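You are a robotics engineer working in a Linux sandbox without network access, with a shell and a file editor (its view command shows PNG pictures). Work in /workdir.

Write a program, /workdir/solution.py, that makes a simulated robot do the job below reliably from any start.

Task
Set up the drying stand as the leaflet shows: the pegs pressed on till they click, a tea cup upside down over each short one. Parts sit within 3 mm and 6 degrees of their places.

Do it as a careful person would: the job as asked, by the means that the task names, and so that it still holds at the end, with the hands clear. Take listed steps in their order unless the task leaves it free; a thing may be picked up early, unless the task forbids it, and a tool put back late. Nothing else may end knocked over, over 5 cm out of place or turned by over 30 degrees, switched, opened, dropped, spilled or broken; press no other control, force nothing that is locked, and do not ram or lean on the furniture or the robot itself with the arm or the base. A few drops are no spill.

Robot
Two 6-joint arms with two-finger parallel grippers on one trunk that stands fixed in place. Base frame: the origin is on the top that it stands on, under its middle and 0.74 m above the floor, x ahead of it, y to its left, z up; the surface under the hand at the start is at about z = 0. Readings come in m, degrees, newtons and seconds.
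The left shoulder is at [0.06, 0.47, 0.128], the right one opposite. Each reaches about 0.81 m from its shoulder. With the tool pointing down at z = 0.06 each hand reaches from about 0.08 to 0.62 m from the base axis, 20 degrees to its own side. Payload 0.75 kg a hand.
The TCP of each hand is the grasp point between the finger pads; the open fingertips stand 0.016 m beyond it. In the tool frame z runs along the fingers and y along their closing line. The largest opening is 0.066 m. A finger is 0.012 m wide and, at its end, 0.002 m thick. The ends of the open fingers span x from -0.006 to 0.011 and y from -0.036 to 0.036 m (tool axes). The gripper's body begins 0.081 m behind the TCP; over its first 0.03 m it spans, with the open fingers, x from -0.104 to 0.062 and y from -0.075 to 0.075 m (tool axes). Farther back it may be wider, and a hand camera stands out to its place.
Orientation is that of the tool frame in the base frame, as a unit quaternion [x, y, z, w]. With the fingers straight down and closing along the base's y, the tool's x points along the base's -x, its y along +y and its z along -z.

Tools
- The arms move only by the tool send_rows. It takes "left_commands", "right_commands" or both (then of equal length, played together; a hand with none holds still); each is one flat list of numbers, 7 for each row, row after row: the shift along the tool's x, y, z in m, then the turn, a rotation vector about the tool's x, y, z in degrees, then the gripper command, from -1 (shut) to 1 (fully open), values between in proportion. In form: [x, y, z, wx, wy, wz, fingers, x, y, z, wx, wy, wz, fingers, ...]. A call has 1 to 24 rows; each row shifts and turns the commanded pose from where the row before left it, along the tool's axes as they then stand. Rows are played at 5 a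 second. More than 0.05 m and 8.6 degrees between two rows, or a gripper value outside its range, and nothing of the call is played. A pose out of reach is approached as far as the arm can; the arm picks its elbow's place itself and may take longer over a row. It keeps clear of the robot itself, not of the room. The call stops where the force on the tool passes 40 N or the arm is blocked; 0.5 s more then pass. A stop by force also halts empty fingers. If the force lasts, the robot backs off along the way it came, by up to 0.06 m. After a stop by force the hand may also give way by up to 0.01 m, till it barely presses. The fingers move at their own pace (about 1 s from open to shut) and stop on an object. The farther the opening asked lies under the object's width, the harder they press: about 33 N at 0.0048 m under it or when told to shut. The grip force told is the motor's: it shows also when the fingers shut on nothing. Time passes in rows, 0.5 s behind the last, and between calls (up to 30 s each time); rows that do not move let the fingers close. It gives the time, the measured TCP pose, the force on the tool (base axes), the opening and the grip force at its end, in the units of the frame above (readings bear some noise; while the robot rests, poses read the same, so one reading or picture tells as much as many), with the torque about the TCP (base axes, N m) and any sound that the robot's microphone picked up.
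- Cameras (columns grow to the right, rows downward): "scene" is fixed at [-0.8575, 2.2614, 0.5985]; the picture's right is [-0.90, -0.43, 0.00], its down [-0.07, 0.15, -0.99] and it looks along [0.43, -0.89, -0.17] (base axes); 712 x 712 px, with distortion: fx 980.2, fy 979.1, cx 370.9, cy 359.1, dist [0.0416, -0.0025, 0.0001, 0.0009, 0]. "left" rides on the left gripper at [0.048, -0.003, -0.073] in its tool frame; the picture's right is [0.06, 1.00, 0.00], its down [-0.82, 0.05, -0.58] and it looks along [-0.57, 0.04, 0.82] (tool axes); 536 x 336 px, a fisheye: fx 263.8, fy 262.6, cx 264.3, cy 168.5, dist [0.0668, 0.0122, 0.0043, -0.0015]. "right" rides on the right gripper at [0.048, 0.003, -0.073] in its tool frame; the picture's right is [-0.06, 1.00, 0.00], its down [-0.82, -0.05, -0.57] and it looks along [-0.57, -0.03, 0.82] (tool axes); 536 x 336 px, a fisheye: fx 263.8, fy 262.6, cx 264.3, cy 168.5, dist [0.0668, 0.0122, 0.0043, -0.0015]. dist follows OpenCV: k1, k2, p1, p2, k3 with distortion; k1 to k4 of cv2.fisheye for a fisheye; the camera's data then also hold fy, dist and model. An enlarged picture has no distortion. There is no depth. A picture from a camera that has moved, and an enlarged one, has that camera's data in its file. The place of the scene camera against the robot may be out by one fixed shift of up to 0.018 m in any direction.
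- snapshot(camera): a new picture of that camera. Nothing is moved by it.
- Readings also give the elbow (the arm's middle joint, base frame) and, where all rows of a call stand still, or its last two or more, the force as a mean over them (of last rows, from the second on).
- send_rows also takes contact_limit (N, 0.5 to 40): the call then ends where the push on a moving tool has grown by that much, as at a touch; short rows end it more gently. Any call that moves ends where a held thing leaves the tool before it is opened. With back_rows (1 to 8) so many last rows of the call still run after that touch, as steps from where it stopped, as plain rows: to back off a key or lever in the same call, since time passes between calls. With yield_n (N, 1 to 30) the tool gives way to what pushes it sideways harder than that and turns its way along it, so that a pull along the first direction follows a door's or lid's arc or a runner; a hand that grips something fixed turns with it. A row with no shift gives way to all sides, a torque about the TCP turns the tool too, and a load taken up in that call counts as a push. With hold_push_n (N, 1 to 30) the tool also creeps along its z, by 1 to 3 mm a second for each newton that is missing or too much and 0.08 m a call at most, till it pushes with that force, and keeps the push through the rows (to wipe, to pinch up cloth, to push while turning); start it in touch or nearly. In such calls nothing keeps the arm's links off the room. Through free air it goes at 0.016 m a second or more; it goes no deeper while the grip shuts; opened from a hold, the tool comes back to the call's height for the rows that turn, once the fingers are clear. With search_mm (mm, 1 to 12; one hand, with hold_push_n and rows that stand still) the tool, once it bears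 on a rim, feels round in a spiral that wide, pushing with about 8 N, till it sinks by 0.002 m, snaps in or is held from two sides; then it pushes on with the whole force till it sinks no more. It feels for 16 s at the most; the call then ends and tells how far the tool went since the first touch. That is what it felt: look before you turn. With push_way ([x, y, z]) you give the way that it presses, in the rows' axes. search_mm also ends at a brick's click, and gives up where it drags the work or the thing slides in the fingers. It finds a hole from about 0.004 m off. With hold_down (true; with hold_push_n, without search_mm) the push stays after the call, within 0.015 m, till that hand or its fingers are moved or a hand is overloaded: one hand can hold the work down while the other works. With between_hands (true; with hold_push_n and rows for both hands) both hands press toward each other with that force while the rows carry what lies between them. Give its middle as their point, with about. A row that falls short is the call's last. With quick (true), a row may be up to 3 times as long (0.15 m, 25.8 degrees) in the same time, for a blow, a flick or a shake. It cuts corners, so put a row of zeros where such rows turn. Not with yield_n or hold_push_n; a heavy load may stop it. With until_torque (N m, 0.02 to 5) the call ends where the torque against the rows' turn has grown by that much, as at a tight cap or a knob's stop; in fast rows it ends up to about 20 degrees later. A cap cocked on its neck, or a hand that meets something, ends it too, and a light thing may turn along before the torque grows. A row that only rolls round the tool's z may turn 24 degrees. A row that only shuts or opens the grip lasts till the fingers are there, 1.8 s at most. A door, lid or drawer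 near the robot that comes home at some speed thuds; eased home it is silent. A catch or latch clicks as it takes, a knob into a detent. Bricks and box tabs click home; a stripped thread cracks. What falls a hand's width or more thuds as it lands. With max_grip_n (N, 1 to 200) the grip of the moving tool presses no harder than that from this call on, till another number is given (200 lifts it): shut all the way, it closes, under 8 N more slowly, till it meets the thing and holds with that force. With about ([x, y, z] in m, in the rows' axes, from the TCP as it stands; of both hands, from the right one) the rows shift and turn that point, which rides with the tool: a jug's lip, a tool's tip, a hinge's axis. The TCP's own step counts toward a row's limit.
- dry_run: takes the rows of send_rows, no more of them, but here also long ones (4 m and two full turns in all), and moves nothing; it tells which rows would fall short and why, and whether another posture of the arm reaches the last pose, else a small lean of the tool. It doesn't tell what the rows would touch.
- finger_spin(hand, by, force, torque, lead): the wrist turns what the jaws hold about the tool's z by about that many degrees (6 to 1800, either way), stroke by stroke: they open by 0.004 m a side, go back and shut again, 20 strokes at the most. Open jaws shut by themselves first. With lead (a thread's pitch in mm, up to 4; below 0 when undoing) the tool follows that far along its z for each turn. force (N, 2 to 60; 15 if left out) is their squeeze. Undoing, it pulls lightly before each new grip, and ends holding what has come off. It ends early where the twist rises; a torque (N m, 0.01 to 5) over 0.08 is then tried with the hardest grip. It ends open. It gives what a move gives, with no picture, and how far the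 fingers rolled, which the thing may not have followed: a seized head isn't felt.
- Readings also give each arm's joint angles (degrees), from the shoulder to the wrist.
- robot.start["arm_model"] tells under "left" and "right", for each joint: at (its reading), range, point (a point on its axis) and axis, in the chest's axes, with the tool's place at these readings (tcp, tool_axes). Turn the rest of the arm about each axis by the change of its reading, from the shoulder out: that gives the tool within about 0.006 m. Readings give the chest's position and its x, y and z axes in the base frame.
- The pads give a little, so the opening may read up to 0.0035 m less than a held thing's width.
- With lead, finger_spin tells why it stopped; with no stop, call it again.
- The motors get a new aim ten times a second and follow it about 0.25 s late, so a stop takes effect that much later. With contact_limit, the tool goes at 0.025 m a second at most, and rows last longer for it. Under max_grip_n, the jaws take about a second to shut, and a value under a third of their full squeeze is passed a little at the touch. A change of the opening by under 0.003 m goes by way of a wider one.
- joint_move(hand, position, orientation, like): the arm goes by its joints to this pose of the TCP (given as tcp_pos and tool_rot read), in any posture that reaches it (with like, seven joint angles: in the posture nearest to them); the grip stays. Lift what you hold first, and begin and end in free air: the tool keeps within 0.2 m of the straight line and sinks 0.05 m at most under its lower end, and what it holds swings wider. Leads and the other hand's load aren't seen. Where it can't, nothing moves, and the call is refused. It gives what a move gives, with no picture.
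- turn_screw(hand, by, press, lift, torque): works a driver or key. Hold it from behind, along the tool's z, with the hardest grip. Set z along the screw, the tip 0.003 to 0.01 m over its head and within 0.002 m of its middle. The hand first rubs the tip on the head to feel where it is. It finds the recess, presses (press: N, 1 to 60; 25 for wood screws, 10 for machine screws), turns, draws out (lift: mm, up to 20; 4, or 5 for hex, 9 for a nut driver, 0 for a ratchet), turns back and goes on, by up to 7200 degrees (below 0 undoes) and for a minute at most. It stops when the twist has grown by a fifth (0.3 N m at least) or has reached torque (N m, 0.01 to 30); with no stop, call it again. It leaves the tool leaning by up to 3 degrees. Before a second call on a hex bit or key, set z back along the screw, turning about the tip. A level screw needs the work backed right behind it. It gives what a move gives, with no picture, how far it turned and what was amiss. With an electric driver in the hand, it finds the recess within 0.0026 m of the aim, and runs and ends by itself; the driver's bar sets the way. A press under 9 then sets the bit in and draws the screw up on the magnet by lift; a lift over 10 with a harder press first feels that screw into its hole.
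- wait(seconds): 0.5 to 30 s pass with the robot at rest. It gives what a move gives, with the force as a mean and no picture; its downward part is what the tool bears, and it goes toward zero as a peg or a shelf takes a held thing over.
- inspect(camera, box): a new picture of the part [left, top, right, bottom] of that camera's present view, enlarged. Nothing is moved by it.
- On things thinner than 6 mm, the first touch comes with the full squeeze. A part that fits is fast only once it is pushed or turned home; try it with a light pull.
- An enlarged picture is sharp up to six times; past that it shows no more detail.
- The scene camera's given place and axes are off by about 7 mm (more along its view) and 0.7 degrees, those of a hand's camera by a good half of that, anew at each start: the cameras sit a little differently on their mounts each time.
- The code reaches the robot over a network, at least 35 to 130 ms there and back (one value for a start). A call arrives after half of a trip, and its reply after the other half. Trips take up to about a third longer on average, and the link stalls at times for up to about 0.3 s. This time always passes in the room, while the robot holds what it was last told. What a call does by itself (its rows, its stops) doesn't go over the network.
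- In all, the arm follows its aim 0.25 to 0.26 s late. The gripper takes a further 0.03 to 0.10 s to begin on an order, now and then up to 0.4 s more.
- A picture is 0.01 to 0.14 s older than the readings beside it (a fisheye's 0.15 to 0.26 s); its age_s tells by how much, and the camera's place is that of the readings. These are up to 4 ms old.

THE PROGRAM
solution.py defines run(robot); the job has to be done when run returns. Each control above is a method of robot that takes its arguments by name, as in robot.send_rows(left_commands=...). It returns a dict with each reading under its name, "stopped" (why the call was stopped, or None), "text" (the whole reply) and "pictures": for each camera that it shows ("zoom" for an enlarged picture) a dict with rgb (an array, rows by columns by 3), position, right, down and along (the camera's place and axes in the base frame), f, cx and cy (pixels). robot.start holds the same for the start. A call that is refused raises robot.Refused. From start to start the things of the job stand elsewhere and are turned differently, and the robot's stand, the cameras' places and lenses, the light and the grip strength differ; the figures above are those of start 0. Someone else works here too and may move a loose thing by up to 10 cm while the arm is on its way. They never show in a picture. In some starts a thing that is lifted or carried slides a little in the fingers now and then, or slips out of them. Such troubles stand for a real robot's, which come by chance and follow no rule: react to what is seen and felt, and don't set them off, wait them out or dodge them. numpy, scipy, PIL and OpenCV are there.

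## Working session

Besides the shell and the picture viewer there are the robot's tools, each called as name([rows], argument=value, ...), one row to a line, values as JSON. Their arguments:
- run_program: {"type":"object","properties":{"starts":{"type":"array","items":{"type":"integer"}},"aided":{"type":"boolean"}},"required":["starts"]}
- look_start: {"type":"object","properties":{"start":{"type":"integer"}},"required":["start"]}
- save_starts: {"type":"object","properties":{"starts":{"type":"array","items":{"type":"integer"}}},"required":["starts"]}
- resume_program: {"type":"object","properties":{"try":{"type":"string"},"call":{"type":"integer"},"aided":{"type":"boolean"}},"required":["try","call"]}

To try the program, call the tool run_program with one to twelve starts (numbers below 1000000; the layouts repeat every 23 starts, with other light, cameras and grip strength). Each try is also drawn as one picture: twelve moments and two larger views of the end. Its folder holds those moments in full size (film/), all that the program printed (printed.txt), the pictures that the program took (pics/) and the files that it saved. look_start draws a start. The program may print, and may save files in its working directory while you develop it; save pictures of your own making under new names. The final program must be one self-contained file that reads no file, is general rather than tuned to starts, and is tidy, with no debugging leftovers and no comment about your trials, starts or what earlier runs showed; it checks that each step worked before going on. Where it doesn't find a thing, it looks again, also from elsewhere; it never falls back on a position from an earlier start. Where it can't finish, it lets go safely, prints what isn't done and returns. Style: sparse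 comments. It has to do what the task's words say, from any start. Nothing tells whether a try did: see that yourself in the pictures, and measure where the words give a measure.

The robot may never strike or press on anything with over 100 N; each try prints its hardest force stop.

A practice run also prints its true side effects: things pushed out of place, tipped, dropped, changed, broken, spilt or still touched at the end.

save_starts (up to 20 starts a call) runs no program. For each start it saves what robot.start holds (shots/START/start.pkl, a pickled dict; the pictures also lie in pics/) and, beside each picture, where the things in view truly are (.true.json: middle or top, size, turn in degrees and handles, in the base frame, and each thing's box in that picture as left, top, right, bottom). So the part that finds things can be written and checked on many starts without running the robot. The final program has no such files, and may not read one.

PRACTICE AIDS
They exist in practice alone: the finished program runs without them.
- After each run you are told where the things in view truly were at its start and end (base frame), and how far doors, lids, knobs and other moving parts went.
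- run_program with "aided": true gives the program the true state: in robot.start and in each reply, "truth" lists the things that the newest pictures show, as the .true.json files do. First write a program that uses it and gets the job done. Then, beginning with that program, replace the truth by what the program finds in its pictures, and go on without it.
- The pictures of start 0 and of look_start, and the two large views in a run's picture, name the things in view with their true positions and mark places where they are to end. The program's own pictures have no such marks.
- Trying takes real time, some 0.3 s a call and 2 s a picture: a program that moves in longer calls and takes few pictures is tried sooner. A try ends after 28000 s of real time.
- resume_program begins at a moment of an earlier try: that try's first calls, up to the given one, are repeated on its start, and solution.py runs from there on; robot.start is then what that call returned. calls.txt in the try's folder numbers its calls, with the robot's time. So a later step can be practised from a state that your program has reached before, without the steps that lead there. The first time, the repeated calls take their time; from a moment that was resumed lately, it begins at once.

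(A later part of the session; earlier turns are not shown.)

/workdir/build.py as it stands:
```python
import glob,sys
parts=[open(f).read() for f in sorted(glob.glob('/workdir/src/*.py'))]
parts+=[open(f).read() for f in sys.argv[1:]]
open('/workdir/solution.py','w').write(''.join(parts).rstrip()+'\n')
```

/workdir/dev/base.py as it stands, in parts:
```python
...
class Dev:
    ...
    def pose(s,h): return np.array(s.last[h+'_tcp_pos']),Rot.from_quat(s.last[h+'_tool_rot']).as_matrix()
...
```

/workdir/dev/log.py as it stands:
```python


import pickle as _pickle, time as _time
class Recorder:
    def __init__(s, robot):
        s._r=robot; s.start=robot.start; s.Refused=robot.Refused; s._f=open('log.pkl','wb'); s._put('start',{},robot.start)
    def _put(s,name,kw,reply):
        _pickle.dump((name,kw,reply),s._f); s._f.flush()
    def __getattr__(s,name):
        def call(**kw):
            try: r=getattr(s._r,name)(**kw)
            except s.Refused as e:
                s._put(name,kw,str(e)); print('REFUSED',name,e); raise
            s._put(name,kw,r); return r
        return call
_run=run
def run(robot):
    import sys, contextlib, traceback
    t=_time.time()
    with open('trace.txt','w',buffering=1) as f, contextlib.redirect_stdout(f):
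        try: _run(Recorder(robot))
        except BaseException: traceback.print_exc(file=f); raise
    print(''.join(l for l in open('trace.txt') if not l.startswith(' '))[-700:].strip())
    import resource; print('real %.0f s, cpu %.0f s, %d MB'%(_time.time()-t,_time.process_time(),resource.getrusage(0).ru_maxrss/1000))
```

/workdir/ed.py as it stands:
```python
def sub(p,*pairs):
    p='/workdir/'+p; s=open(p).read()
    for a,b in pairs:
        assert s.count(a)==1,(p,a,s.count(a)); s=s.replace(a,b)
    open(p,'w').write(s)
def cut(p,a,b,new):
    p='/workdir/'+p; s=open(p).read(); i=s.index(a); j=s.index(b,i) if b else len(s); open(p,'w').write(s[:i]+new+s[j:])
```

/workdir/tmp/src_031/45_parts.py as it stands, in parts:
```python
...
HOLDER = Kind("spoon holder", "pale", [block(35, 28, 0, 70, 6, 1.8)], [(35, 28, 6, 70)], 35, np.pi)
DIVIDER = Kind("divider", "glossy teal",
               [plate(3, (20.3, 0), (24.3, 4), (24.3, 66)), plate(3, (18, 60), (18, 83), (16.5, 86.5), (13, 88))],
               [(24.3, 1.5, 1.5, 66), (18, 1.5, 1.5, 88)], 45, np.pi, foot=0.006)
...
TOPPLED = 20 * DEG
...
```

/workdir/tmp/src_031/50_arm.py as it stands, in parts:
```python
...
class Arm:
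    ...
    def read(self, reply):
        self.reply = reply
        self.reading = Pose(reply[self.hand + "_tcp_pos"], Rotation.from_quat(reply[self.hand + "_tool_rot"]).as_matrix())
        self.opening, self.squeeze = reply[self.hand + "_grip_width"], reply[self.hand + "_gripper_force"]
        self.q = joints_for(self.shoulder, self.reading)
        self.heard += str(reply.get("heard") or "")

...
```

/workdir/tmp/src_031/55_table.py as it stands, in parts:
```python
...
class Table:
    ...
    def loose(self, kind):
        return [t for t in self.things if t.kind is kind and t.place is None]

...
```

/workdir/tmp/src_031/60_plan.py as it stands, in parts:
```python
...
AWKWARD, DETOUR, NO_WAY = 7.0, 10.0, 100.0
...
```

```bash
cd /workdir && python - <<'E'
import glob,re
for f in sorted(glob.glob('runs/0[23]*/trace.txt')):
    L=open(f).read().splitlines()
    cur=None;out=[]
    for l in L:
        if 'PLAN' in l: cur=l
        if cur and 'spoon' in cur and (l.startswith(' entered') or l.startswith('MISSED spoon')):
            v=re.findall(r'-?\d+\.\d*',l)
            out.append(('M' if 'MISS' in l else 'e')+v[2])
    print(f.split('/')[1],*out,end=' | ')
E
cat src/50_arm.py
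```

```text
020_start107 e-0.2 | 020_start108 M8.4 e0.2 | 020_start109 e0. | 020_start110 e-0.5 | 020_start111 e-0. | 020_start112 e0.1 | 020_start113 e-0.1 | 020_start114 e0.4 | 020_start115 e0.7 | 020_start116 e0.5 | 020_start118 e-0.2 | 020_start123 M6.6 e-0.3 | 022_start119 e0.7 | 022_start128 e0.3 | 024_start119 e-0. | 024_start134 M8.5 e-0.1 | 024_start135 e0.2 | 024_start138 e-0. | 024_start140 e0.3 | 024_start142 e0.3 | 024_start153 e0.2 | 024_start165 e0.2 | 024_start73 M8. e0.6 | 024_start78 e0.4 | 025_start119 e-0.1 | 025_start134 e0.3 | 025_start165 M8.7 e-0.4 | 026_start119 e-0.1 | 026_start165 e0.3 | 026_start73 e0.6 | 027_start131 e0.2 | 027_start132 e0.1 | 027_start133 e0.1 | 027_start136 e0.2 | 027_start137 e0.4 | 027_start139 e0.4 | 027_start141 M9.3 e0.7 | 027_start143 e0.2 | 027_start144 e-0.3 | 027_start145 M7.1 e-0.1 | 027_start146 | 027_start147 e-0.1 | 029_start146 | 030_start0 e0.6 | 030_start1 e0.2 | 030_start10 e0.3 | 030_start11 e0.1 | 030_start13 e0.2 | 030_start2 | 030_start21 | 030_start5 e0.2 | 030_start6 M7. e-0.5 | 030_start7 e0. | 031_start0 M4.3 M12. M11.6 M10.1 e3.5 | 031_start10 e0. | 031_start14 e0.2 | 031_start16 e0.8 | 031_start2 e-0.1 | 031_start20 e0.2 | 031_start21 e-0.1 | 031_start3 e0.5 | 031_start4 e-0.2 | 031_start5 M10.1 M10.2 M10.5 M10.8 e2.4 | 031_start6 e-0.6 | 031_start8 e-0. | # ------------------------------------------------------------------- the arms

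JOINT_LOW = np.array([-170, -90, -78, -80, 12, -165]) * DEG
JOINT_HIGH = np.array([170, 66, 72, 80, 120, 165]) * DEG
JOINT_SPARE = 4 * DEG
STIFFNESS = np.array([43, 265, 227, 78, 37, 10.4])
USEFUL_REACH = 0.585
# The robot won't let its fingers, taken as open, into a cylinder round the arm's foot.
GUARD_RADIUS, GUARD_TOP = 0.11, 0.09
FINE_JOINTS = [0, 3, 4, 5]
TOUCH = 8.0
ENTERED = 0.0035


class Trouble(Exception):
    """Something is not as expected, and the table has to be looked over anew."""


def eased(count):
    return (1 - np.cos(np.linspace(0, np.pi, count + 1)[1:])) / 2


def sag_and_play(q):
    """How far each joint's aim must lie from the joint to bear gravity, and how much more to overcome friction."""
    tool, points, axes = chain(np.zeros(3), q)
    masses = ((0.6, points[2], 2), (0.6, points[3], 3), (0.9, tool((0, 0, -0.11)), 6))
    load = sum(mass * ((at - points)[:, 0] * axes[:, 1] - (at - points)[:, 1] * axes[:, 0]) * (np.arange(6) < joints)
               for mass, at, joints in masses)
    sag = np.array([0, -0.1, -0.35, 0, 0, 0]) - load * (0, 1.48, 0, 6.6, 3.5, 0)
    return sag * DEG, np.array([0.14, 0.47 + 0.83 * load[1], 0.47, 0.12, 0.22, 0.17]) * DEG


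class Arm:
    """Moves one arm to true poses, allowing for its geometry's errors and its joints' friction."""

    def __init__(self, robot, hand):
        self.robot, self.hand = robot, hand
        start = robot.start
        self.shoulder = np.add(start["chest position"], start["arm_model"][hand]["point"][1])
        self.heard = ""
        self.read(start)
        self.kinematics = Kinematics(self.shoulder, self.reading.inv() * camera_reading(start["pictures"][hand]))
        self.aim, self.synced = self.q, False
        self.way, self.trim = np.zeros((2, 6))
        self.gap, self.caution = FULL_OPENING, 0.0

    def read(self, reply):
        self.reply = reply
        self.reading = Pose(reply[self.hand + "_tcp_pos"], Rotation.from_quat(reply[self.hand + "_tool_rot"]).as_matrix())
        self.opening, self.squeeze = reply[self.hand + "_grip_width"], reply[self.hand + "_gripper_force"]
        self.q = joints_for(self.shoulder, self.reading)
        self.heard += str(reply.get("heard") or "")

    @property
    def tool(self):
        return self.kinematics.tool(self.q)

    def slack(self, tool):
        """How far within reach a pose lies, in m; negative where the arm can't take it."""
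        q = self.kinematics.joints(tool)
        room = min((q - JOINT_LOW).min(), (JOINT_HIGH - q).min()) * 0.2
        return min(USEFUL_REACH - stretch(self.shoulder, tool), room)

    def joints(self, tool):
        return np.clip(self.kinematics.joints(tool), JOINT_LOW - JOINT_SPARE, JOINT_HIGH + JOINT_SPARE)

    def links(self, q):
        """Points along the forearm, and the upper arm's knee."""
        q = q + self.kinematics.zeros
        elbow, wrist = chain(self.shoulder, q)[1][2:4]
        return np.vstack([np.linspace(wrist, elbow, 6), self.shoulder + rot_z(q[0]) @ rot_y(q[1]) @ (UPPER_ARM * UP)])

    def room_to_guard(self, q):
        points = chain(self.shoulder, q)[0](finger_points(FULL_OPENING))
        outside = np.linalg.norm(points[:, :2] - self.shoulder[:2], axis=1) - GUARD_RADIUS
        return np.maximum(outside, points[:, 2] - GUARD_TOP).min() - self.caution

    def halt(self, why):
        self.aim, self.synced, self.way = self.q, False, np.zeros(6)
        raise Trouble("the %s arm didn't get there: %s" % (self.hand, why))

    def sync(self):
        """Rows are relative, so the commanded pose has to be made known at the start and after a halt."""
        aim = self.q + sag_and_play(self.q)[0]
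        pose = chain(self.shoulder, aim)[0]
        try:
            self.read(self.robot.joint_move(hand=self.hand, position=pose.p.tolist(),
                                            orientation=Rotation.from_matrix(pose.R).as_quat().tolist(),
                                            like=self.reply[self.hand + "_joint angles"]))
        except self.robot.Refused:
            return
        self.aim, self.synced = aim, True
        self.way, self.trim = np.zeros((2, 6))

    def _rows(self, a, b):
        step = chain(self.shoulder, a)[0].inv() * chain(self.shoulder, b)[0]
        turn = rotvec(step.R) / DEG
        if norm(step.p) < 0.049 and norm(turn) < 8.5 and np.abs(b - a).max() < 20 * DEG:
            return [[*step.p, *turn]]
        return self._rows(a, (a + b) / 2) + self._rows((a + b) / 2, b)

    def send(self, aims, still=0):
        """Plays commanded joint angles as rows; raises Trouble if the arm is stopped or falls short."""
        rows = [row for a, b in zip([self.aim, *aims], aims) for row in self._rows(a, b)] + [[0] * 6] * still
        rows = [row + [2 * self.gap / FULL_OPENING - 1] for row in rows]
        for i in range(0, len(rows), 24):
            self.read(self.robot.send_rows(**{self.hand + "_commands": np.ravel(rows[i:i + 24]).tolist()}))
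            if "meet the robot" in self.reply["text"]:
                self.caution += 0.004
            if self.reply["stopped"] or "out of reach" in self.reply["text"]:
                self.halt(self.reply["stopped"] or "a row fell short")
        self.aim = [self.aim, *aims][-1]

    def fingers(self, gap):
        self.gap = gap
        self.send([], 1)

    def follow(self, path, still=0):
        if not self.synced:
            self.sync()
        q, aim, aims, run = self.q, self.aim, [], np.zeros(6)
        for goal in path:
            moving = np.abs(goal - q) > 0.05 * DEG
            way = np.where(moving, np.sign(goal - q), self.way)
            run = run * (way == self.way) + np.abs(goal - q) * moving
            self.way, q = way, np.where(moving, goal, q)
            sag, play = sag_and_play(goal)
            aim = np.where(moving, goal + sag + self.trim + way * play, aim)
            aims.append(aim)
        self.send(aims, still)
        self.trim = np.clip(self.trim + 0.4 * (q - self.q) * (run > 0.6 * DEG), -0.8 * DEG, 0.8 * DEG)

    def nudge(self, change):
        """Turns joints by small angles, taking up the play of those that turn round."""
        way = np.where(np.abs(change) > 0.025 * DEG, np.sign(change), 0)
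        taken_up = (way - self.way) * sag_and_play(self.q)[1] * 0.8
        aim = self.aim + (change + taken_up) * (way != 0)
        self.way = np.where(way != 0, way, self.way)
        self.send([(self.aim + aim) / 2, aim])

    def relax(self):
        if not self.synced:
            return
        self.way = np.zeros(6)
        self.send([self.q + sag_and_play(self.q)[0] + self.trim])

    def jacobian(self, point):
        _, points, axes = chain(self.shoulder, self.q + self.kinematics.zeros)
        return np.c_[np.cross(axes, self.kinematics.base.inv()(point) - points), axes].T

    def align(self, held, goal, tolerance):
        """Steers by the waist and the wrist, so that the shoulder alone can let the held frame down onto the goal."""
        weights = np.array([1 / (0.1 * MM), 1 / (0.1 * MM), 0, 1 / DEG, 1 / DEG, 3 / DEG])
        damping = np.diag(np.square(np.array([0.5, 4, 0.5, 1]) / DEG))
        for _ in range(7):
            now = self.tool * held
            jac, change = self.jacobian(now.p), np.zeros(6)
            error = goal.minus(now) + jac[:, 1] * max(now.p[2] - goal.p[2], 0) / jac[2, 1]
            if norm(error[:2]) < tolerance and abs(error[5]) < tolerance / 0.035:
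                return
            a = jac[:, FINE_JOINTS] * weights[:, None]
            change[FINE_JOINTS] = np.linalg.solve(a.T @ a + damping, a.T @ (error * weights))
            self.nudge(change * (np.abs(change) > 0.15 * np.abs(change).max()))

    def approach(self, held, goal, above=0.008):
        q = self.joints(goal * held.inv())
        q[1] -= above / norm(goal.p[:2] - self.shoulder[:2])
        self.straight(self.kinematics.tool(q), 0.012)
        self.align(held, goal, 0.55 * MM)

    def lower(self, held, goal, entry=0.0, force=TOUCH, until=None):
        """Lets the held frame down by the shoulder, gently till it is past the entry's height, then with that force.

        The other joints keep it upright from the entry on and bear their share of the load. Returns the height left.
        """
        jac = self.jacobian((self.tool * held).p)
        sinking, bearing, lever = -np.linalg.inv(jac)[:, 2], -jac[2] / STIFFNESS, -jac[2, 1]
        lag, unloaded = (sum(sag_and_play(self.q)) + self.trim)[1], self.aim
        if self.way[1] > 0:
            lag += np.clip(self.aim[1] - self.q[1] - lag, -0.4 * DEG, 0.4 * DEG) / 2
        self.way[1], self.heard = 1, ""
        guided = min(entry, (self.tool * held).p[2] - goal.p[2])
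        for _ in range(14):
            left = (self.tool * held).p[2] - goal.p[2]
            pressing = (self.aim[1] - self.q[1] - lag) / bearing[1]
            most = force if left < entry - ENTERED else TOUCH
            if left < 0.7 * MM or pressing > most or (until and until in self.heard):
                break
            drop = min(max(left - entry, 0) + min(most + 3 - pressing, 9) * bearing[1] * lever, left)
            aim = unloaded + sinking * max(guided - left, 0) + bearing * max(pressing - 4, 0)
            aim[1] = self.aim[1] + max(drop, MM) / lever + max(-pressing - 3, 0) * bearing[1]
            self.send([self.aim + (aim - self.aim) * t for t in (0.4, 0.8, 1)])
        return (self.tool * held).p[2] - goal.p[2]

    def line(self, start, goal, step=0.03):
        """Joint angles along a straight line of the tool."""
        d = goal.minus(start)
        count = 1 + int(np.pi / 2 * max(norm(d[:3]) / step, norm(d[3:]) / (7 * DEG)))
        return [self.joints(start.plus(d * t)) for t in eased(count)]

    def straight(self, goal, step=0.02, still=0):
        self.follow(self.line(self.tool, goal, step), still)

    def swing(self, start, goal):
        """Joint angles along a straight line of the joints."""
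        a, b = self.joints(start), self.joints(goal)
        poses = [chain(self.shoulder, a + (b - a) * t)[0] for t in np.linspace(0, 1, 7)]
        steps = np.array([p.minus(o) for p, o in zip(poses, poses[1:])]).reshape(6, 2, 3)
        rate = (np.linalg.norm(steps, axis=2) / (0.04, 7.5 * DEG)).max() * 6
        t = np.cumsum([0.3, 0.65] + [1] * int(rate) + [0.65, 0.35, 0.15])
        return [a + (b - a) * s for s in t / t[-1]]

    def at_height(self, tool, z):
        """That pose at another height, drawn in toward the shoulder if it must be."""
        wrist = tool.p - tool.R[:, 2] * WRIST_TO_TCP - self.shoulder + UP * (z - tool.p[2])
        most = np.sqrt(max((USEFUL_REACH + 0.005) ** 2 - wrist[2] ** 2, 0.01))
        inward = wrist[:2] * min(0, most / norm(wrist[:2]) - 1)
        return tool.moved(*inward, z - tool.p[2])
```

```bash
cd /workdir && cat src/60_plan.py
```

```text
# ------------------------------------------------------------------- planning

# A grip: its point on the part, the hand's heading against the part's length, the width held, and a handicap.
Grip = namedtuple("Grip", "at turn width handicap")
GRIPS = {
    PEG: [Grip((0, 0, 0.032), 0, 0.018, 0)],
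    TALL_PEG: [Grip((0, 0, 0.06), 0, 0.017, 0)],
    CUP: [Grip((0, 0, 0.027), 0, 0.049, 0), Grip((0, 0, 0.038), 0, 0.047, 1)],
    HOOP: [Grip((0, 0, 0.045), 90 * DEG, 0.051, 0), Grip((0, 0, 0.069), 0, 0.005, 1)],
    HOLDER: [Grip((0, 0, 0.055), 0, 0.056, 0)],
    DIVIDER: [Grip((0, 0, 0.075), 0, 0.003, 0), Grip((0, 0, 0.08), 90 * DEG, 0.036, 0)],
}
LEANS = np.array([-28, -15, 0, 12, 24, 35, 45, 55]) * DEG
RIGHTING_LEANS, ANY_LEAN = np.array([-65, 65]) * DEG, np.arange(-205, 206, 10) * DEG
# Grips and leans for toppled parts. On a broad side, the holder can only be taken by a wall, through its mouth.
RIGHTING = {
    CUP: list(product(GRIPS[CUP], ANY_LEAN)),
    HOLDER: list(product([*GRIPS[HOLDER], Grip((0, 0, 0.035), 0, 0.056, 0)], ANY_LEAN))
    + [(Grip((x, side * y, z), 90 * DEG, 0.003, 0), side * lean * DEG) for x in (-0.034, 0.034) for side in (1, -1)
       for y, z, lean in ((0.01, 0.061, 40), (0.012, 0.065, 50), (0.013, 0.068, 58))],
}
# The fingertips set on a broad side of the holder, to slide it.
PRESSING = [(Grip((0, -side * 0.036, 0.035), 90 * DEG, 0.023, 0), side * lean * DEG)
            for side in (1, -1) for lean in (70, 90, 110)]
MOST_SLANT = 62 * DEG
PINCH = np.array([3, 0, 8]) * MM
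STAND_OFF = 0.065
HOVER = 0.035
AWKWARD, DETOUR, NO_WAY = 7.0, 10.0, 100.0
Move = namedtuple("Move", "cost arm grip lean source target")


def gap_for(grip):
    return min(grip.width + 0.022, FULL_OPENING)


def grasp_pose(part, grip, lean):
    axes = part.R @ tool_axes(grip.turn, lean)
    return Pose(part(grip.at) - axes @ PINCH, axes)


def backed_off(tool, distance=STAND_OFF):
    return tool.moved(*(tool.R[:, 2] * -distance))


def room_for(arm, tools, gap, boxes, load=()):
    """The least distance of the fingers, the gripper, the arm's links and a load from all they must keep off."""
    hand = np.vstack([finger_points(gap), BODY_POINTS, *load])
    thick = np.r_[np.where(hand[:, 2] < -0.06, 0.004, 0), np.full(6, 0.04), 0.02]
    least = np.inf
    for tool in tools:
        q = arm.kinematics.joints(tool)
        points = np.vstack([tool(hand), arm.links(q)])
        near = boxes[clearance(boxes, tool.p[None] * (1, 1, 0), each=True)[:, 0] < 0.55]
        near = near[near[:, 6] + near[:, 7] * near[:, 3] > points[:, 2].min() - 0.04]
        free = np.minimum(clearance(near, points), points[:, 2] + 0.002) if len(near) else points[:, 2]
        least = min(least, (free - thick).min(), arm.room_to_guard(q))
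    return least


def frames_in_sight(arm, tool, slab):
    """Roughly the share of the slab's frames that the hand's camera sees past the fingers."""
    q = (tool * arm.kinematics.mount).inv()(slab(RIMS))
    across, down = np.arctan2(q[:, :2], q[:, 2:]).T / DEG
    return np.mean((np.abs(across) < np.where(down < -8, 52, 10)) & (np.abs(down) < 33))


def turns_of(kind, pose):
    """The poses in which the part looks the same, and its y axis is about level."""
    start = np.arctan2(-pose.R[2, 1], -pose.R[2, 0]) if pose.tilt > TOPPLED and not kind.period else 0
    turns = [pose * standing(0, 0, start + a) for a in np.arange(0, 2 * np.pi - 1e-6, kind.period or 15 * DEG)]
    return [turn for turn in turns if kind.period or abs(turn.R[2, 1]) < 0.35]


def stance(arm, grip, lean, turns, boxes, slab=None):
    """The cost of taking a part, or setting it down, with that grip in the best of these poses; and that pose."""
    rated = []
    for part in turns:
        tool = grasp_pose(part, grip, lean)
        slant = np.arccos(np.clip(-tool.R[2, 2], -1, 1))
        above = [tool.moved(z=HOVER), backed_off(tool)]
        slack = slant < MOST_SLANT and min(arm.slack(t) for t in (tool, *above))
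        if slack > 0:
            cost = (2 * (1 - min(slack, 0.03) / 0.03) ** 2 + (arm.kinematics.joints(tool)[3] / (50 * DEG)) ** 2
                    + (slant / (45 * DEG)) ** 2 + grip.handicap)
            if slab is not None:
                cost += 1.5 * (1 - min(frames_in_sight(arm, above[0], slab), 0.4) / 0.4) ** 2 + 3 * grip.handicap
            rated.append((cost, part, [tool, backed_off(tool, STAND_OFF / 2), above[1]]))
    best = (NO_WAY, None)
    for cost, part, tools in sorted(rated, key=lambda r: r[0]):
        if cost >= best[0]:
            break
        room = room_for(arm, tools[:1], gap_for(grip), boxes)
        if room > 0.003 and tools[0].R[2, 2] > -0.999:
            room = min(room, room_for(arm, tools[1:], gap_for(grip), boxes))
        cost += 6 * (1 - min(room, 0.016) / 0.016) ** 2
        if room > 0.003 and cost < best[0]:
            best = (cost, part)
    return best


def stances(arms, kind, pose, boxes, slab=None, holds=None):
    turns, holds = turns_of(kind, pose), holds or product(GRIPS[kind], LEANS)
    return {(arm, *hold): stance(arm, *hold, turns, boxes, slab) for arm, hold in product(arms, holds)}


def cheapest(moves):
    return min(moves, key=lambda move: move.cost, default=Move(NO_WAY, *[None] * 5))


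def best_move(sources, targets):
    """The cheapest way to carry a part, given the stances at both ends."""
    return cheapest(Move(source[0] + targets[key][0], *key, source[1], targets[key][1]) for key, source in sources.items())


def free_spots(boxes, count=6):
    """Spots on the table, within easy reach, with room all round."""
    spots = lattice(np.arange(0.16, 0.5, 0.02), np.arange(-0.5, 0.3, 0.02), [0.005])
    room, found = np.minimum(clearance(boxes, spots), 0.1) - 0.05 * np.linalg.norm(spots - (0.25, -0.05, 0), axis=1), []
    while len(found) < count and room.max() > 0.035:
        found.append(spots[room.argmax(), :2])
        room[np.linalg.norm(spots[:, :2] - found[-1], axis=1) < 0.1] = 0
    return found


def best_relay(arms, thing, targets, boxes):
    """The cheapest move to a free spot on the table, counting the way on from there."""
    if thing.kind in RIGHTING and thing.pose.tilt > TOPPLED:
        return best_righting(arms, thing.kind, thing.pose, boxes)
    sources, moves = stances(arms, thing.kind, thing.pose, boxes), []
    for spot in free_spots(boxes):
        for yaw in np.arange(0, thing.kind.period or 1e-6, 45 * DEG):
            there = stances(arms, thing.kind, standing(*spot, yaw), boxes)
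            move = best_move(sources, there)
            moves.append(move._replace(cost=move.cost + (best_move(there, targets).cost if targets else 0)))
    return cheapest(moves)


def best_righting(arms, kind, pose, boxes):
    """A move that stands a toppled part up, or so nearly that it rocks upright, or else lays it ready for that."""
    sources = stances(arms, kind, pose, boxes, holds=RIGHTING[kind])
    sources = {key: source for key, source in sources.items() if source[0] < NO_WAY}
    spots = [standing(*spot, yaw) for spot in free_spots(boxes) for yaw in np.arange(0, 360, 30) * DEG]
    best, lying = cheapest([]), TUMBLES[kind][0][0] * DEG
    for tilt, handicap in ((0, 0), (16 * DEG, 2), (lying, DETOUR)):
        if best.cost > handicap + 3:
            turns = [spot * rest for rest in (tipped(kind, t) for t in {tilt, -tilt}) for spot in spots]
            if tilt == lying:
                holds = list(product(GRIPS[kind], RIGHTING_LEANS))
                turns = [turn for turn in turns
                         if any(s[0] < 3 for s in stances(arms, kind, turn, boxes, holds=holds).values())]
            move = best_move(sources, {key: stance(*key, turns, boxes) for key in sources})
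            best = cheapest([best, move._replace(cost=move.cost + handicap)])
    if kind is HOLDER and best.cost > DETOUR + 3:
        return cheapest([best, *slides(arms, pose, spots, boxes)])
    return best


def slides(arms, pose, spots, boxes):
    """Moves that slide the holder on its broad side to where it can be taken."""
    for (arm, grip, lean), (cost, source) in stances(arms, HOLDER, pose, boxes, holds=PRESSING).items():
        if cost == NO_WAY or pose(HOLDER.core)[2] > 0.04:
            continue
        start = grasp_pose(source, grip, lean)
        load = [(start.inv() * source.moved(z=0.01))(HOLDER.points)]
        for spot in spots:
            target = spot * source.moved(*-source(HOLDER.core)[:2])
            step = grasp_pose(target, grip, lean).minus(start)
            way = [start.plus(step * t) for t in np.linspace(0.15, 1, 10)]
            if min(map(arm.slack, way)) > 0 and room_for(arm, way, gap_for(grip), boxes, load) > 0.004:
                onward = min(s[0] for s in stances(arms, HOLDER, target, boxes, holds=RIGHTING[HOLDER]).values())
                yield Move(cost + DETOUR + onward + 10 * norm(step[:3]), arm, grip, lean, source, target)


def plan(arms, table, kind):
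    """The next part of a kind to take, how, and its place; no place where it is only to be set down elsewhere."""
    loose, places = table.loose(kind), table.vacant(kind)
    count = min(len(loose), len(places))
    on_slab = [t for t in loose if clearance(slab_boxes(table.slab)[:1], t.pose(kind.core)[None] * (1, 1, 0))[0] < 0.02]
    boxes = table.obstacles(loose[0] if len(loose) == 1 else next(iter(on_slab), None))
    sources = [stances(arms, kind, t.pose, table.obstacles(t)) for t in loose]
    targets = [stances(arms, kind, table.seat(kind, place), boxes, table.slab) for place in places[:count]]
    moves = [[best_move(s, t) for t in targets] for s in sources]
    order = min(permutations(range(len(loose))),
                key=lambda order: sum(moves[i][j].cost * (1 if j else 1.5) for j, i in enumerate(order[:count])))
    for i in sorted(order, key=lambda i: loose[i] not in on_slab):
        thing, move = loose[i], moves[i][0]
        if move.cost > AWKWARD and kind is not DIVIDER:
            relay = best_relay(arms, thing, targets[0], table.obstacles(thing))
            if relay.cost + AWKWARD / 2 < min(move.cost, NO_WAY):
                return thing, relay, None
        if move.cost < NO_WAY:
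            return thing, move, places[0]
    others = [t for t in table.things if t.place is None and t is not thing and t.kind is not DIVIDER]
    for other in sorted(others, key=lambda t: norm(t.pose.p - thing.pose.p))[:2]:
        relay = best_relay(arms, other, None, table.obstacles())
        if relay.cost < NO_WAY and norm(other.pose.p - thing.pose.p) < 0.15:
            return other, relay, None
    raise Trouble("there is no way to take the " + kind.name)
```

```bash
cd /workdir && for s in 0 2 3 4 5 6 8 10 14 16 20 21; do echo "== $s"; grep "PLAN spoon" runs/031_start$s/trace.txt | cut -c1-160; done; cat src/55_table.py
```

```text
== 0
 PLAN spoon holder right cost 4.7 lean 45 turn 0 [ 0.249 -0.406  0.035] tilt 90 -> 0 [ 0.338 -0.199  0.02 ] 0 825.9
== 2
 PLAN spoon holder right cost 3.7 lean -40 turn 90 [ 0.26  -0.488  0.027] tilt 90 -> None [ 0.26 -0.36  0.  ] 0 525.3
 PLAN spoon holder right cost 0.0 lean 0 turn 0 [ 0.26 -0.36 -0.  ] tilt 0 -> 0 [ 0.356 -0.16   0.02 ] 0 553.8
== 3
 PLAN spoon holder right cost 16.3 lean -70 turn 90 [ 0.455 -0.453  0.027] tilt 90 -> None [ 0.178 -0.233  0.027] 90 606.0
 PLAN spoon holder right cost 4.3 lean -40 turn 90 [ 0.193 -0.233  0.027] tilt 90 -> None [ 0.32 -0.44  0.  ] 0 781.9
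 PLAN spoon holder right cost 0.0 lean 0 turn 0 [ 0.32 -0.44 -0.  ] tilt 0 -> 0 [ 0.352 -0.142  0.02 ] 0 813.2
== 4
 PLAN spoon holder right cost 16.7 lean 70 turn 90 [ 0.259 -0.429  0.027] tilt 90 -> None [ 0.125 -0.061  0.027] 90 580.3
 PLAN spoon holder right cost 5.0 lean -58 turn 90 [ 0.121 -0.058  0.027] tilt 90 -> None [ 0.16 -0.26  0.  ] 0 612.4
 PLAN spoon holder right cost 0.0 lean 0 turn 0 [ 0.161 -0.261 -0.   ] tilt 0 -> 0 [ 0.308 -0.198  0.02 ] 0 642.8
== 5
 PLAN spoon holder right cost 4.9 lean 45 turn 0 [ 0.419 -0.411  0.035] tilt 90 -> 0 [ 0.316 -0.22   0.02 ] 0 601.1
== 6
 PLAN spoon holder right cost 3.1 lean -40 turn 90 [ 0.312 -0.282  0.027] tilt 89 -> None [ 0.18 -0.2   0.  ] 0 741.0
 PLAN spoon holder right cost 0.0 lean 0 turn 0 [ 0.178 -0.198 -0.   ] tilt 0 -> 0 [ 0.335 -0.081  0.02 ] 0 778.5
== 8
 PLAN spoon holder right cost 4.4 lean -58 turn 90 [ 0.166 -0.066  0.028] tilt 91 -> None [ 0.22 -0.3   0.  ] 0 1125.3
 PLAN spoon holder right cost 0.0 lean 0 turn 0 [ 0.221 -0.3   -0.   ] tilt 0 -> 0 [ 0.347 -0.116  0.02 ] 0 1152.1
== 10
 PLAN spoon holder right cost 15.1 lean 70 turn 90 [ 0.478 -0.442  0.028] tilt 91 -> None [ 0.249 -0.364  0.028] 91 664.8
 PLAN spoon holder right cost 3.3 lean -40 turn 90 [ 0.258 -0.362  0.028] tilt 91 -> None [ 0.28 -0.48  0.  ] 0 699.6
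 PLAN spoon holder right cost 0.0 lean 0 turn 0 [ 0.28 -0.48 -0.  ] tilt 0 -> 0 [ 0.34  -0.165  0.02 ] 0 726.6
== 14
 PLAN spoon holder right cost 0.0 lean 0 turn 0 [ 0.073 -0.218  0.   ] tilt 0 -> 0 [ 0.305 -0.274  0.02 ] 0 465.9
== 16
 PLAN spoon holder right cost 4.3 lean -58 turn 90 [ 0.145 -0.321  0.027] tilt 90 -> None [ 0.3 -0.4  0. ] 0 576.6
 PLAN spoon holder right cost 0.0 lean 0 turn 0 [ 0.301 -0.4   -0.   ] tilt 0 -> 0 [ 0.309 -0.184  0.02 ] 0 615.7
== 20
 PLAN spoon holder right cost 0.0 lean 0 turn 0 [ 0.234 -0.603 -0.   ] tilt 0 -> 0 [ 0.312 -0.215  0.02 ] 0 490.1
== 21
 PLAN spoon holder right cost 4.2 lean -40 turn 90 [ 0.289 -0.533  0.027] tilt 90 -> None [ 0.28 -0.4   0.  ] 0 567.8
 PLAN spoon holder right cost 0.0 lean 0 turn 0 [ 0.278 -0.4   -0.   ] tilt 0 -> 0 [ 0.362 -0.187  0.02 ] 0 592.2
# ------------------------------------------------------ what is on the table

ANYTHING = np.array([(0.4, 0, 0, 1, 1, 0, 0.125, 0)])
SEATED = spread(0.003, 0.003, 0.1 * MM, 0.1 * DEG, 0.1 * DEG, 0.1)


def places_for(kind):
    """Where the parts of a kind go in the slab's frame, in an order that keeps the hand clear of those before."""
    spots = {PEG: STUDS, CUP: STUDS, HOOP: HOOP_FRAMES[::-1], TALL_PEG: [TALL_STUD]}.get(kind, [HOLDER_FRAME])
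    if kind is DIVIDER:
        return [standing(*HOLDER_FRAME, 90 * DEG, SLAB_TOP + 0.003)]
    return [standing(*spot, z=SLAB_TOP) for spot in spots]


class Table:
    def __init__(self):
        self.slab = self.room = None
        self.things, self.foreign, self.stand = [], [], []

    def obstacles(self, but=None):
        if self.room is None:
            return ROBOT_BOXES
        return np.vstack([self.room, slab_boxes(self.slab), *self.foreign, *self.stand,
                          *(boxes_of(t.kind, t.pose) for t in self.things if t is not but)])

    def loose(self, kind):
        return [t for t in self.things if t.kind is kind and t.place is None]

    def missing(self, kind):
        return kind.count - sum(t.kind is kind for t in self.things)

    def filled(self, kind):
        return {t.place: t for t in self.things if t.kind is kind and t.place is not None}

    def vacant(self, kind):
        """The places that are ready for a part of this kind."""
        ready = self.filled({CUP: PEG, DIVIDER: HOLDER}[kind]) if kind in (CUP, DIVIDER) else range(kind.count)
        return sorted(set(ready) - set(self.filled(kind)))

    def seat(self, kind, place):
        if kind is DIVIDER and self.filled(HOLDER):
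            return self.filled(HOLDER)[0].pose * standing(0, 0, 90 * DEG, 0.003)
        return self.slab * places_for(kind)[place]

    def facing(self, view, thing):
        """The picture without the things that may hide this one."""
        far = norm(thing.pose.p[:2] - view.pose.p[:2])
        return view.without([t for t in self.things if norm(t.pose.p[:2] - view.pose.p[:2]) < far - 0.005])

    def refit(self, views, thing):
        """A thing's pose in these pictures, the share of its outline that fits, and how much of that is in sight."""
        kind, views = thing.kind, [self.facing(view, thing) for view in views]
        if thing.place is None:
            pose, _, tally = fit_part(views, kind.pieces, kind.material, thing.pose, ON_TABLE)
        else:
            pose, _, tally = fit_part(views, kind.seated, kind.material, thing.pose, SEATED, (3 * MM, 2 * MM, MM))
        fitting, in_sight = tally.sum(0)
        return pose, fitting / max(in_sight, 1), in_sight

    def gone(self, view, thing):
        _, share, in_sight = self.refit([view], thing)
        return in_sight > 70 and share < 0.2

    def sight_slab(self, view, spot):
        """What the picture's frames tell of the arm's error at a spot, and whether they are in place (None: can't tell)."""
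        view, camera = view.without(self.things), self.slab.inv() * view.pose
        in_sight = (view.visible(view.project(self.slab(RIMS)), 4) & (np.linalg.norm(RIMS - camera.p, axis=1) < 0.35)).sum()
        tracked, _, marks = track_slab(view, camera, spread(1.5 * MM, 1.5 * MM, 0.3 * MM, 0.1 * DEG, 0.1 * DEG, 0.3 * DEG))
        error = ((view.pose * tracked.inv() * self.slab.inv())(spot) - spot) * (1, 1, 0) * (marks >= 30)
        return error, None if in_sight < 30 else bool(marks > 0.3 * in_sight and norm(error) < 3 * MM)

    def locate_slab(self, views, kinematics):
        """Makes sure of the slab's pose; False where the pictures don't show it well enough."""
        if self.slab is not None:
            votes = [self.sight_slab(view, self.slab.p)[1] for view in views]
            if votes.count(True) >= votes.count(False):
                return True
        before = {hand: k.errors for hand, k in kinematics.items()}
        slab, agreeing = calibrate(views, kinematics)
        if min(agreeing.values()) < 3:
            for hand, errors in before.items():
                kinematics[hand].set(errors)
            return False
        for thing in self.things:
            if thing.place is not None:
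                thing.pose = slab * self.slab.inv() * thing.pose
        self.slab = slab
        return True

    def confirm(self, views, thing):
        """Brings a thing's pose up to date; False where it isn't there any more."""
        if thing.kind in (PEG, TALL_PEG) and thing.place is not None:
            return True
        pose, share, in_sight = self.refit(views_of(views, thing.pose(thing.kind.core)), thing)
        if in_sight < 60:
            return True
        if share < (0.4 if thing.place is None else 0.2):
            return False
        thing.pose = pose
        if thing.kind is CUP and thing.place is not None and norm(pose.p - self.seat(CUP, thing.place).p) > 2.3 * MM:
            thing.place = None
        return True

    def search(self, views):
        """Finds the parts that aren't accounted for: on the table, or else fallen onto the slab."""
        on_slab = within(slab_boxes(self.slab)[:1], 0.005)
        for level, area in ((0.0, ~on_slab & (CELLS[:, 1] < 0.46)), (SLAB_TOP, on_slab)):
            for kind in filter(self.missing, KINDS):
                solid = [t for t in self.things if not (kind is CUP and t.kind is PEG and t.place is not None)]
                taken = within([*self.room, *(box for t in solid for box in boxes_of(t.kind, t.pose))], 0.005)
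                for pose in find(views, kind, level, area & ~taken, [t.pose for t in self.things if t.kind is kind]):
                    self.things.append(Thing(kind, pose))
                    if kind is DIVIDER and not level:
                        self.stand = [stand_box(pose)]

    def update(self, views):
        if self.room is None:
            self.room = find_room(views, self.slab)
        self.things = [t for t in self.things if self.confirm(views, t)]
        self.search(views)
        for holder in self.loose(HOLDER):
            near = views_of(views, holder.pose(HOLDER.core), 12)
            holder.pose = by_its_mouth([self.facing(view, holder) for view in near], holder.pose)
        self.foreign = []
        self.foreign = find_foreign([view.without(self.things) for view in views], self.obstacles())
```

```bash
cd /workdir && PYTHONPATH=. python - <<'E'
from ed import *
sub('src/60_plan.py',
("""        thing, move = loose[i], moves[i][0]
        if move.cost > AWKWARD and kind is not DIVIDER:
""","""        thing, move = loose[i], moves[i][0]
        cost = move.cost + DETOUR * (kind is HOLDER and thing.pose.tilt > TOPPLED)
        if cost > AWKWARD and kind is not DIVIDER:
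"""),
("min(move.cost, NO_WAY):","min(cost, NO_WAY):"))
E
cat dev/topple2.py
```

```text
def _truth(job,arm):
    print('TRUTH',[(t['centre'],t['yaw'],t['tilt']) for t in job.robot.snapshot(camera=arm.hand).get('truth',[]) if 'spoon' in t['name']])
def _topple(job, thing, tilt, turn, rng):
    boxes=job.table.obstacles(thing)
    sources=stances(job.arms,HOLDER,thing.pose,boxes,holds=RIGHTING[HOLDER]); sources={k:s for k,s in sources.items() if s[0]<6}
    spots=[s for s in free_spots(boxes,8) if s[1]<0.05]
    best=cheapest([])
    for _ in range(40):
        spot=spots[rng.integers(len(spots))]; yaw=rng.random()*6.28
        turns=[standing(*spot,yaw)*tipped(HOLDER,s*tilt,turn) for s in (1,-1)]
        best=cheapest([best,best_move(sources,{k:stance(*k,turns,boxes) for k in sources})])
        if best.cost<8: break
    print('TOPPLE %.0f %.0f cost %.1f'%(tilt/DEG,turn/DEG,best.cost), '' if best.cost>=NO_WAY else (np.round(best.target(HOLDER.core),3),np.round(best.target.R[:,2],2),round(best.lean/DEG)))
    if best.cost>=NO_WAY: return
    job.use(best.arm); e=Errand(job,thing,best); job.just_surveyed=True
    try: e.run(None)
    except Trouble as t:
        print('topple trouble',t); e.give_up(); return False
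    return True
_work=Job.work
_br=best_righting; _force=[0]
def best_righting(arms,kind,pose,boxes):
    if _force[0]:
        _force[0]=0; spots=[standing(*spot,yaw) for spot in free_spots(boxes,12) for yaw in np.arange(0,360,30)*DEG]
        m=[m for m in slides(arms,pose,spots,boxes) if m.cost<20]; print('SLIDES',len(m))
        if m: return max(m,key=lambda m:norm(m.target.p-m.source.p))
    return _br(arms,kind,pose,boxes)
def _twork(job):
    global ORDER
    ORDER=(PEG,CUP); job.inspect=lambda:None; _work(job); del job.inspect; ORDER=(HOLDER,DIVIDER)
    seed=int(abs(job.table.slab.p[0])*1e6); rng=np.random.default_rng(seed)
    tb=job.table; c=tb.loose(HOLDER)[0]; mode=seed%5
    ok=_topple(job,c,90*DEG,90*DEG*(mode<3),rng)
    if mode==4 and ok: _topple(job,c,180*DEG,0,rng)
    _force[0]=mode<2
    tb.things.remove(c)
    _work(job)
Job.work=_twork
```

```bash
cd /workdir && sed 's/mode=seed%5/mode=3/' dev/topple2.py > dev/topple3.py && python build.py dev/trace.py dev/log.py dev/topple3.py
```

```text
(no output)
```

run_program(starts=[0,5,9,12], aided=true)

```text
start 0: the program ran to its end; ended at 673 s after 371 calls; force stops 0; side effects: none; picture: runs/032_start0/film.png
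truly, at the start (base frame, m): 
truly, at the end (base frame, m): stone slab middle [0.376, -0.148, 0.016], turned -86.0 degrees; small tea cup middle [0.421, -0.107, 0.05], turned -178.0 degrees; saucer hoop middle [0.335, 0.154, 0.038], turned -54.0 degrees; small tea cup middle [0.416, -0.028, 0.05], turned -164.0 degrees; saucer hoop middle [0.251, 0.09, 0.038], turned -53.0 degrees; small tea cup middle [0.427, -0.184, 0.05], turned 82.0 degrees; saucer hoop middle [0.522, 0.129, 0.038], turned -77.0 degrees; small tea cup middle [0.432, -0.262, 0.05], turned 143.0 degrees; saucer hoop middle [0.531, 0.041, 0.038], turned -112.0 degrees; spoon holder middle [0.338, -0.198, 0.055], turned 94.0 degrees; teal divider middle [0.337, -0.198, 0.068], turned -176.0 degrees; tall flask peg middle [0.146, -0.27, 0.055], turned 162.0 degrees; clear housing middle [0.338, 0.345, 0.049], turned 90.0 degrees; clear housing middle [0.243, 0.345, 0.049], turned 90.0 degrees; flow knob middle [0.238, 0.435, 0.013], turned -90.0 degrees; yellow drain cap middle [0.238, 0.495, 0.011], turned -90.0 degrees
TOPPLE 90 0 cost 3.9 (array([ 0.28 , -0.42 ,  0.035]), array([0.56, 0.83, 0.  ]), 55)
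The drying stand is set up.
real 809 s, cpu 23 s, 220 MB

start 5: the program ran to its end; ended at 820 s after 456 calls; force stops 0; side effects: none; picture: runs/032_start5/film.png
truly, at the start (base frame, m): 
truly, at the end (base frame, m): stone slab middle [0.349, -0.178, 0.016], turned -88.0 degrees; small tea cup middle [0.394, -0.058, 0.05], turned 17.0 degrees; saucer hoop middle [0.322, 0.13, 0.038], turned -108.0 degrees; small tea cup middle [0.401, -0.293, 0.05], turned -169.0 degrees; saucer hoop middle [0.443, 0.014, 0.038], turned -99.0 degrees; small tea cup middle [0.395, -0.136, 0.05], turned -100.0 degrees; saucer hoop middle [0.523, 0.126, 0.038], turned -80.0 degrees; small tea cup middle [0.398, -0.215, 0.05], turned 161.0 degrees; saucer hoop middle [0.469, 0.062, 0.038], turned -96.0 degrees; spoon holder middle [0.309, -0.225, 0.055], turned 91.0 degrees; teal divider middle [0.309, -0.225, 0.068], turned 1.0 degrees; tall flask peg middle [0.195, -0.406, 0.055], turned -13.0 degrees; clear housing middle [0.338, 0.345, 0.049], turned 90.0 degrees; clear housing middle [0.243, 0.345, 0.049], turned 90.0 degrees; flow knob middle [0.238, 0.435, 0.013], turned -90.0 degrees; yellow drain cap middle [0.238, 0.495, 0.011], turned -90.0 degrees
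Looking again: the short peg is no longer where it was
TOPPLE 90 0 cost 2.3 (array([ 0.16 , -0.26 ,  0.035]), array([-0.41,  0.91,  0.  ]), -45)
The drying stand is set up.
real 970 s, cpu 26 s, 248 MB

start 9: the program ran to its end; ended at 823 s after 425 calls; force stops 0; side effects: none; picture: runs/032_start9/film.png
truly, at the start (base frame, m): stone slab middle [0.372, -0.108, 0.016], turned -89.0 degrees; small tea cup middle [0.347, -0.32, 0.03], turned 91.0 degrees; saucer hoop middle [0.265, 0.182, 0.038], turned -54.0 degrees; small tea cup middle [0.337, -0.413, 0.03], turned 81.0 degrees; saucer hoop middle [0.331, 0.083, 0.038], turned -99.0 degrees; small tea cup middle [0.549, -0.303, 0.03], turned 126.0 degrees; saucer hoop middle [0.439, 0.266, 0.038], turned -94.0 degrees; small tea cup middle [0.462, -0.351, 0.03], turned 108.0 degrees; saucer hoop middle [0.449, 0.212, 0.038], turned -91.0 degrees; spoon holder middle [0.523, -0.517, 0.035], turned -115.0 degrees; teal divider middle [0.189, 0.07, 0.05], turned -124.0 degrees; short peg middle [0.433, 0.143, 0.024], turned -103.0 degrees; short peg middle [0.054, -0.124, 0.024], turned -159.0 degrees; short peg middle [0.155, -0.261, 0.024], turned -63.0 degrees; short peg middle [0.173, -0.344, 0.024], turned -147.0 degrees; tall flask peg middle [0.23, -0.507, 0.055], turned -110.0 degrees
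truly, at the end (base frame, m): stone slab middle [0.372, -0.108, 0.016], turned -89.0 degrees; small tea cup middle [0.422, -0.224, 0.05], turned -101.0 degrees; saucer hoop middle [0.265, 0.182, 0.038], turned -54.0 degrees; small tea cup middle [0.42, -0.146, 0.05], turned -84.0 degrees; saucer hoop middle [0.331, 0.083, 0.038], turned -99.0 degrees; small tea cup middle [0.419, -0.069, 0.05], turned -175.0 degrees; saucer hoop middle [0.439, 0.266, 0.038], turned -94.0 degrees; small tea cup middle [0.419, 0.01, 0.05], turned -55.0 degrees; saucer hoop middle [0.449, 0.212, 0.038], turned -91.0 degrees; spoon holder middle [0.33, -0.155, 0.055], turned 91.0 degrees; teal divider middle [0.33, -0.156, 0.068], turned 1.0 degrees; tall flask peg middle [0.23, -0.507, 0.055], turned -110.0 degrees; clear housing middle [0.338, 0.445, 0.049], turned 90.0 degrees; clear housing middle [0.243, 0.445, 0.049], turned 90.0 degrees; swan neck spout middle [0.286, 0.36, 0.078], turned 0.0 degrees; clear housing middle [0.433, 0.445, 0.049], turned 90.0 degrees
Looking again: the short peg is no longer where it was
TOPPLE 90 0 cost 3.1 (array([ 0.38 , -0.38 ,  0.035]), array([ 0.66, -0.76,  0.  ]), -35)
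The drying stand is set up.
real 951 s, cpu 27 s, 250 MB

start 12: the program ran to its end; ended at 722 s after 405 calls; force stops 0; side effects: none; picture: runs/032_start12/film.png
truly, at the start (base frame, m): stone slab middle [0.363, -0.082, 0.016], turned -91.0 degrees; small tea cup middle [0.31, -0.322, 0.03], turned 104.0 degrees; saucer hoop middle [0.26, 0.212, 0.038], turned -123.0 degrees; small tea cup middle [0.303, -0.423, 0.03], turned 70.0 degrees; saucer hoop middle [0.354, 0.219, 0.038], turned -111.0 degrees; small tea cup middle [0.425, -0.301, 0.03], turned 99.0 degrees; saucer hoop middle [0.584, 0.212, 0.038], turned -128.0 degrees; small tea cup middle [0.391, -0.429, 0.03], turned 70.0 degrees; saucer hoop middle [0.495, 0.174, 0.038], turned -90.0 degrees; spoon holder middle [0.17, -0.294, 0.035], turned 107.0 degrees; teal divider middle [0.179, 0.125, 0.05], turned -56.0 degrees; short peg middle [0.283, 0.299, 0.024], turned 112.0 degrees; short peg middle [0.446, 0.12, 0.024], turned -13.0 degrees; short peg middle [0.109, -0.045, 0.024], turned 157.0 degrees; short peg middle [0.184, -0.001, 0.024], turned 155.0 degrees; tall flask peg middle [0.117, -0.161, 0.055], turned 165.0 degrees
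truly, at the end (base frame, m): stone slab middle [0.363, -0.082, 0.016], turned -91.0 degrees; small tea cup middle [0.409, -0.121, 0.05], turned 111.0 degrees; saucer hoop middle [0.26, 0.212, 0.038], turned -123.0 degrees; small tea cup middle [0.409, -0.199, 0.05], turned 87.0 degrees; saucer hoop middle [0.354, 0.219, 0.038], turned -111.0 degrees; small tea cup middle [0.411, -0.043, 0.05], turned 149.0 degrees; saucer hoop middle [0.584, 0.212, 0.038], turned -128.0 degrees; small tea cup middle [0.415, 0.035, 0.05], turned -107.0 degrees; saucer hoop middle [0.495, 0.174, 0.038], turned -90.0 degrees; spoon holder middle [0.32, -0.127, 0.055], turned -91.0 degrees; teal divider middle [0.319, -0.126, 0.068], turned -1.0 degrees; tall flask peg middle [0.117, -0.161, 0.055], turned 165.0 degrees; clear housing middle [0.338, 0.445, 0.049], turned 90.0 degrees; clear housing middle [0.243, 0.445, 0.049], turned 90.0 degrees; swan neck spout middle [0.286, 0.36, 0.078], turned 0.0 degrees; clear housing middle [0.433, 0.445, 0.049], turned 90.0 degrees
MISSED short peg [ 1.7 -2.1 10.8 -0.6 -0.5 -0.1] 
TOPPLE 90 0 cost 3.1 (array([ 0.28 , -0.44 ,  0.035]), array([ 0.96, -0.29,  0.  ]), 45)
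The drying stand is set up.
real 877 s, cpu 23 s, 219 MB
```

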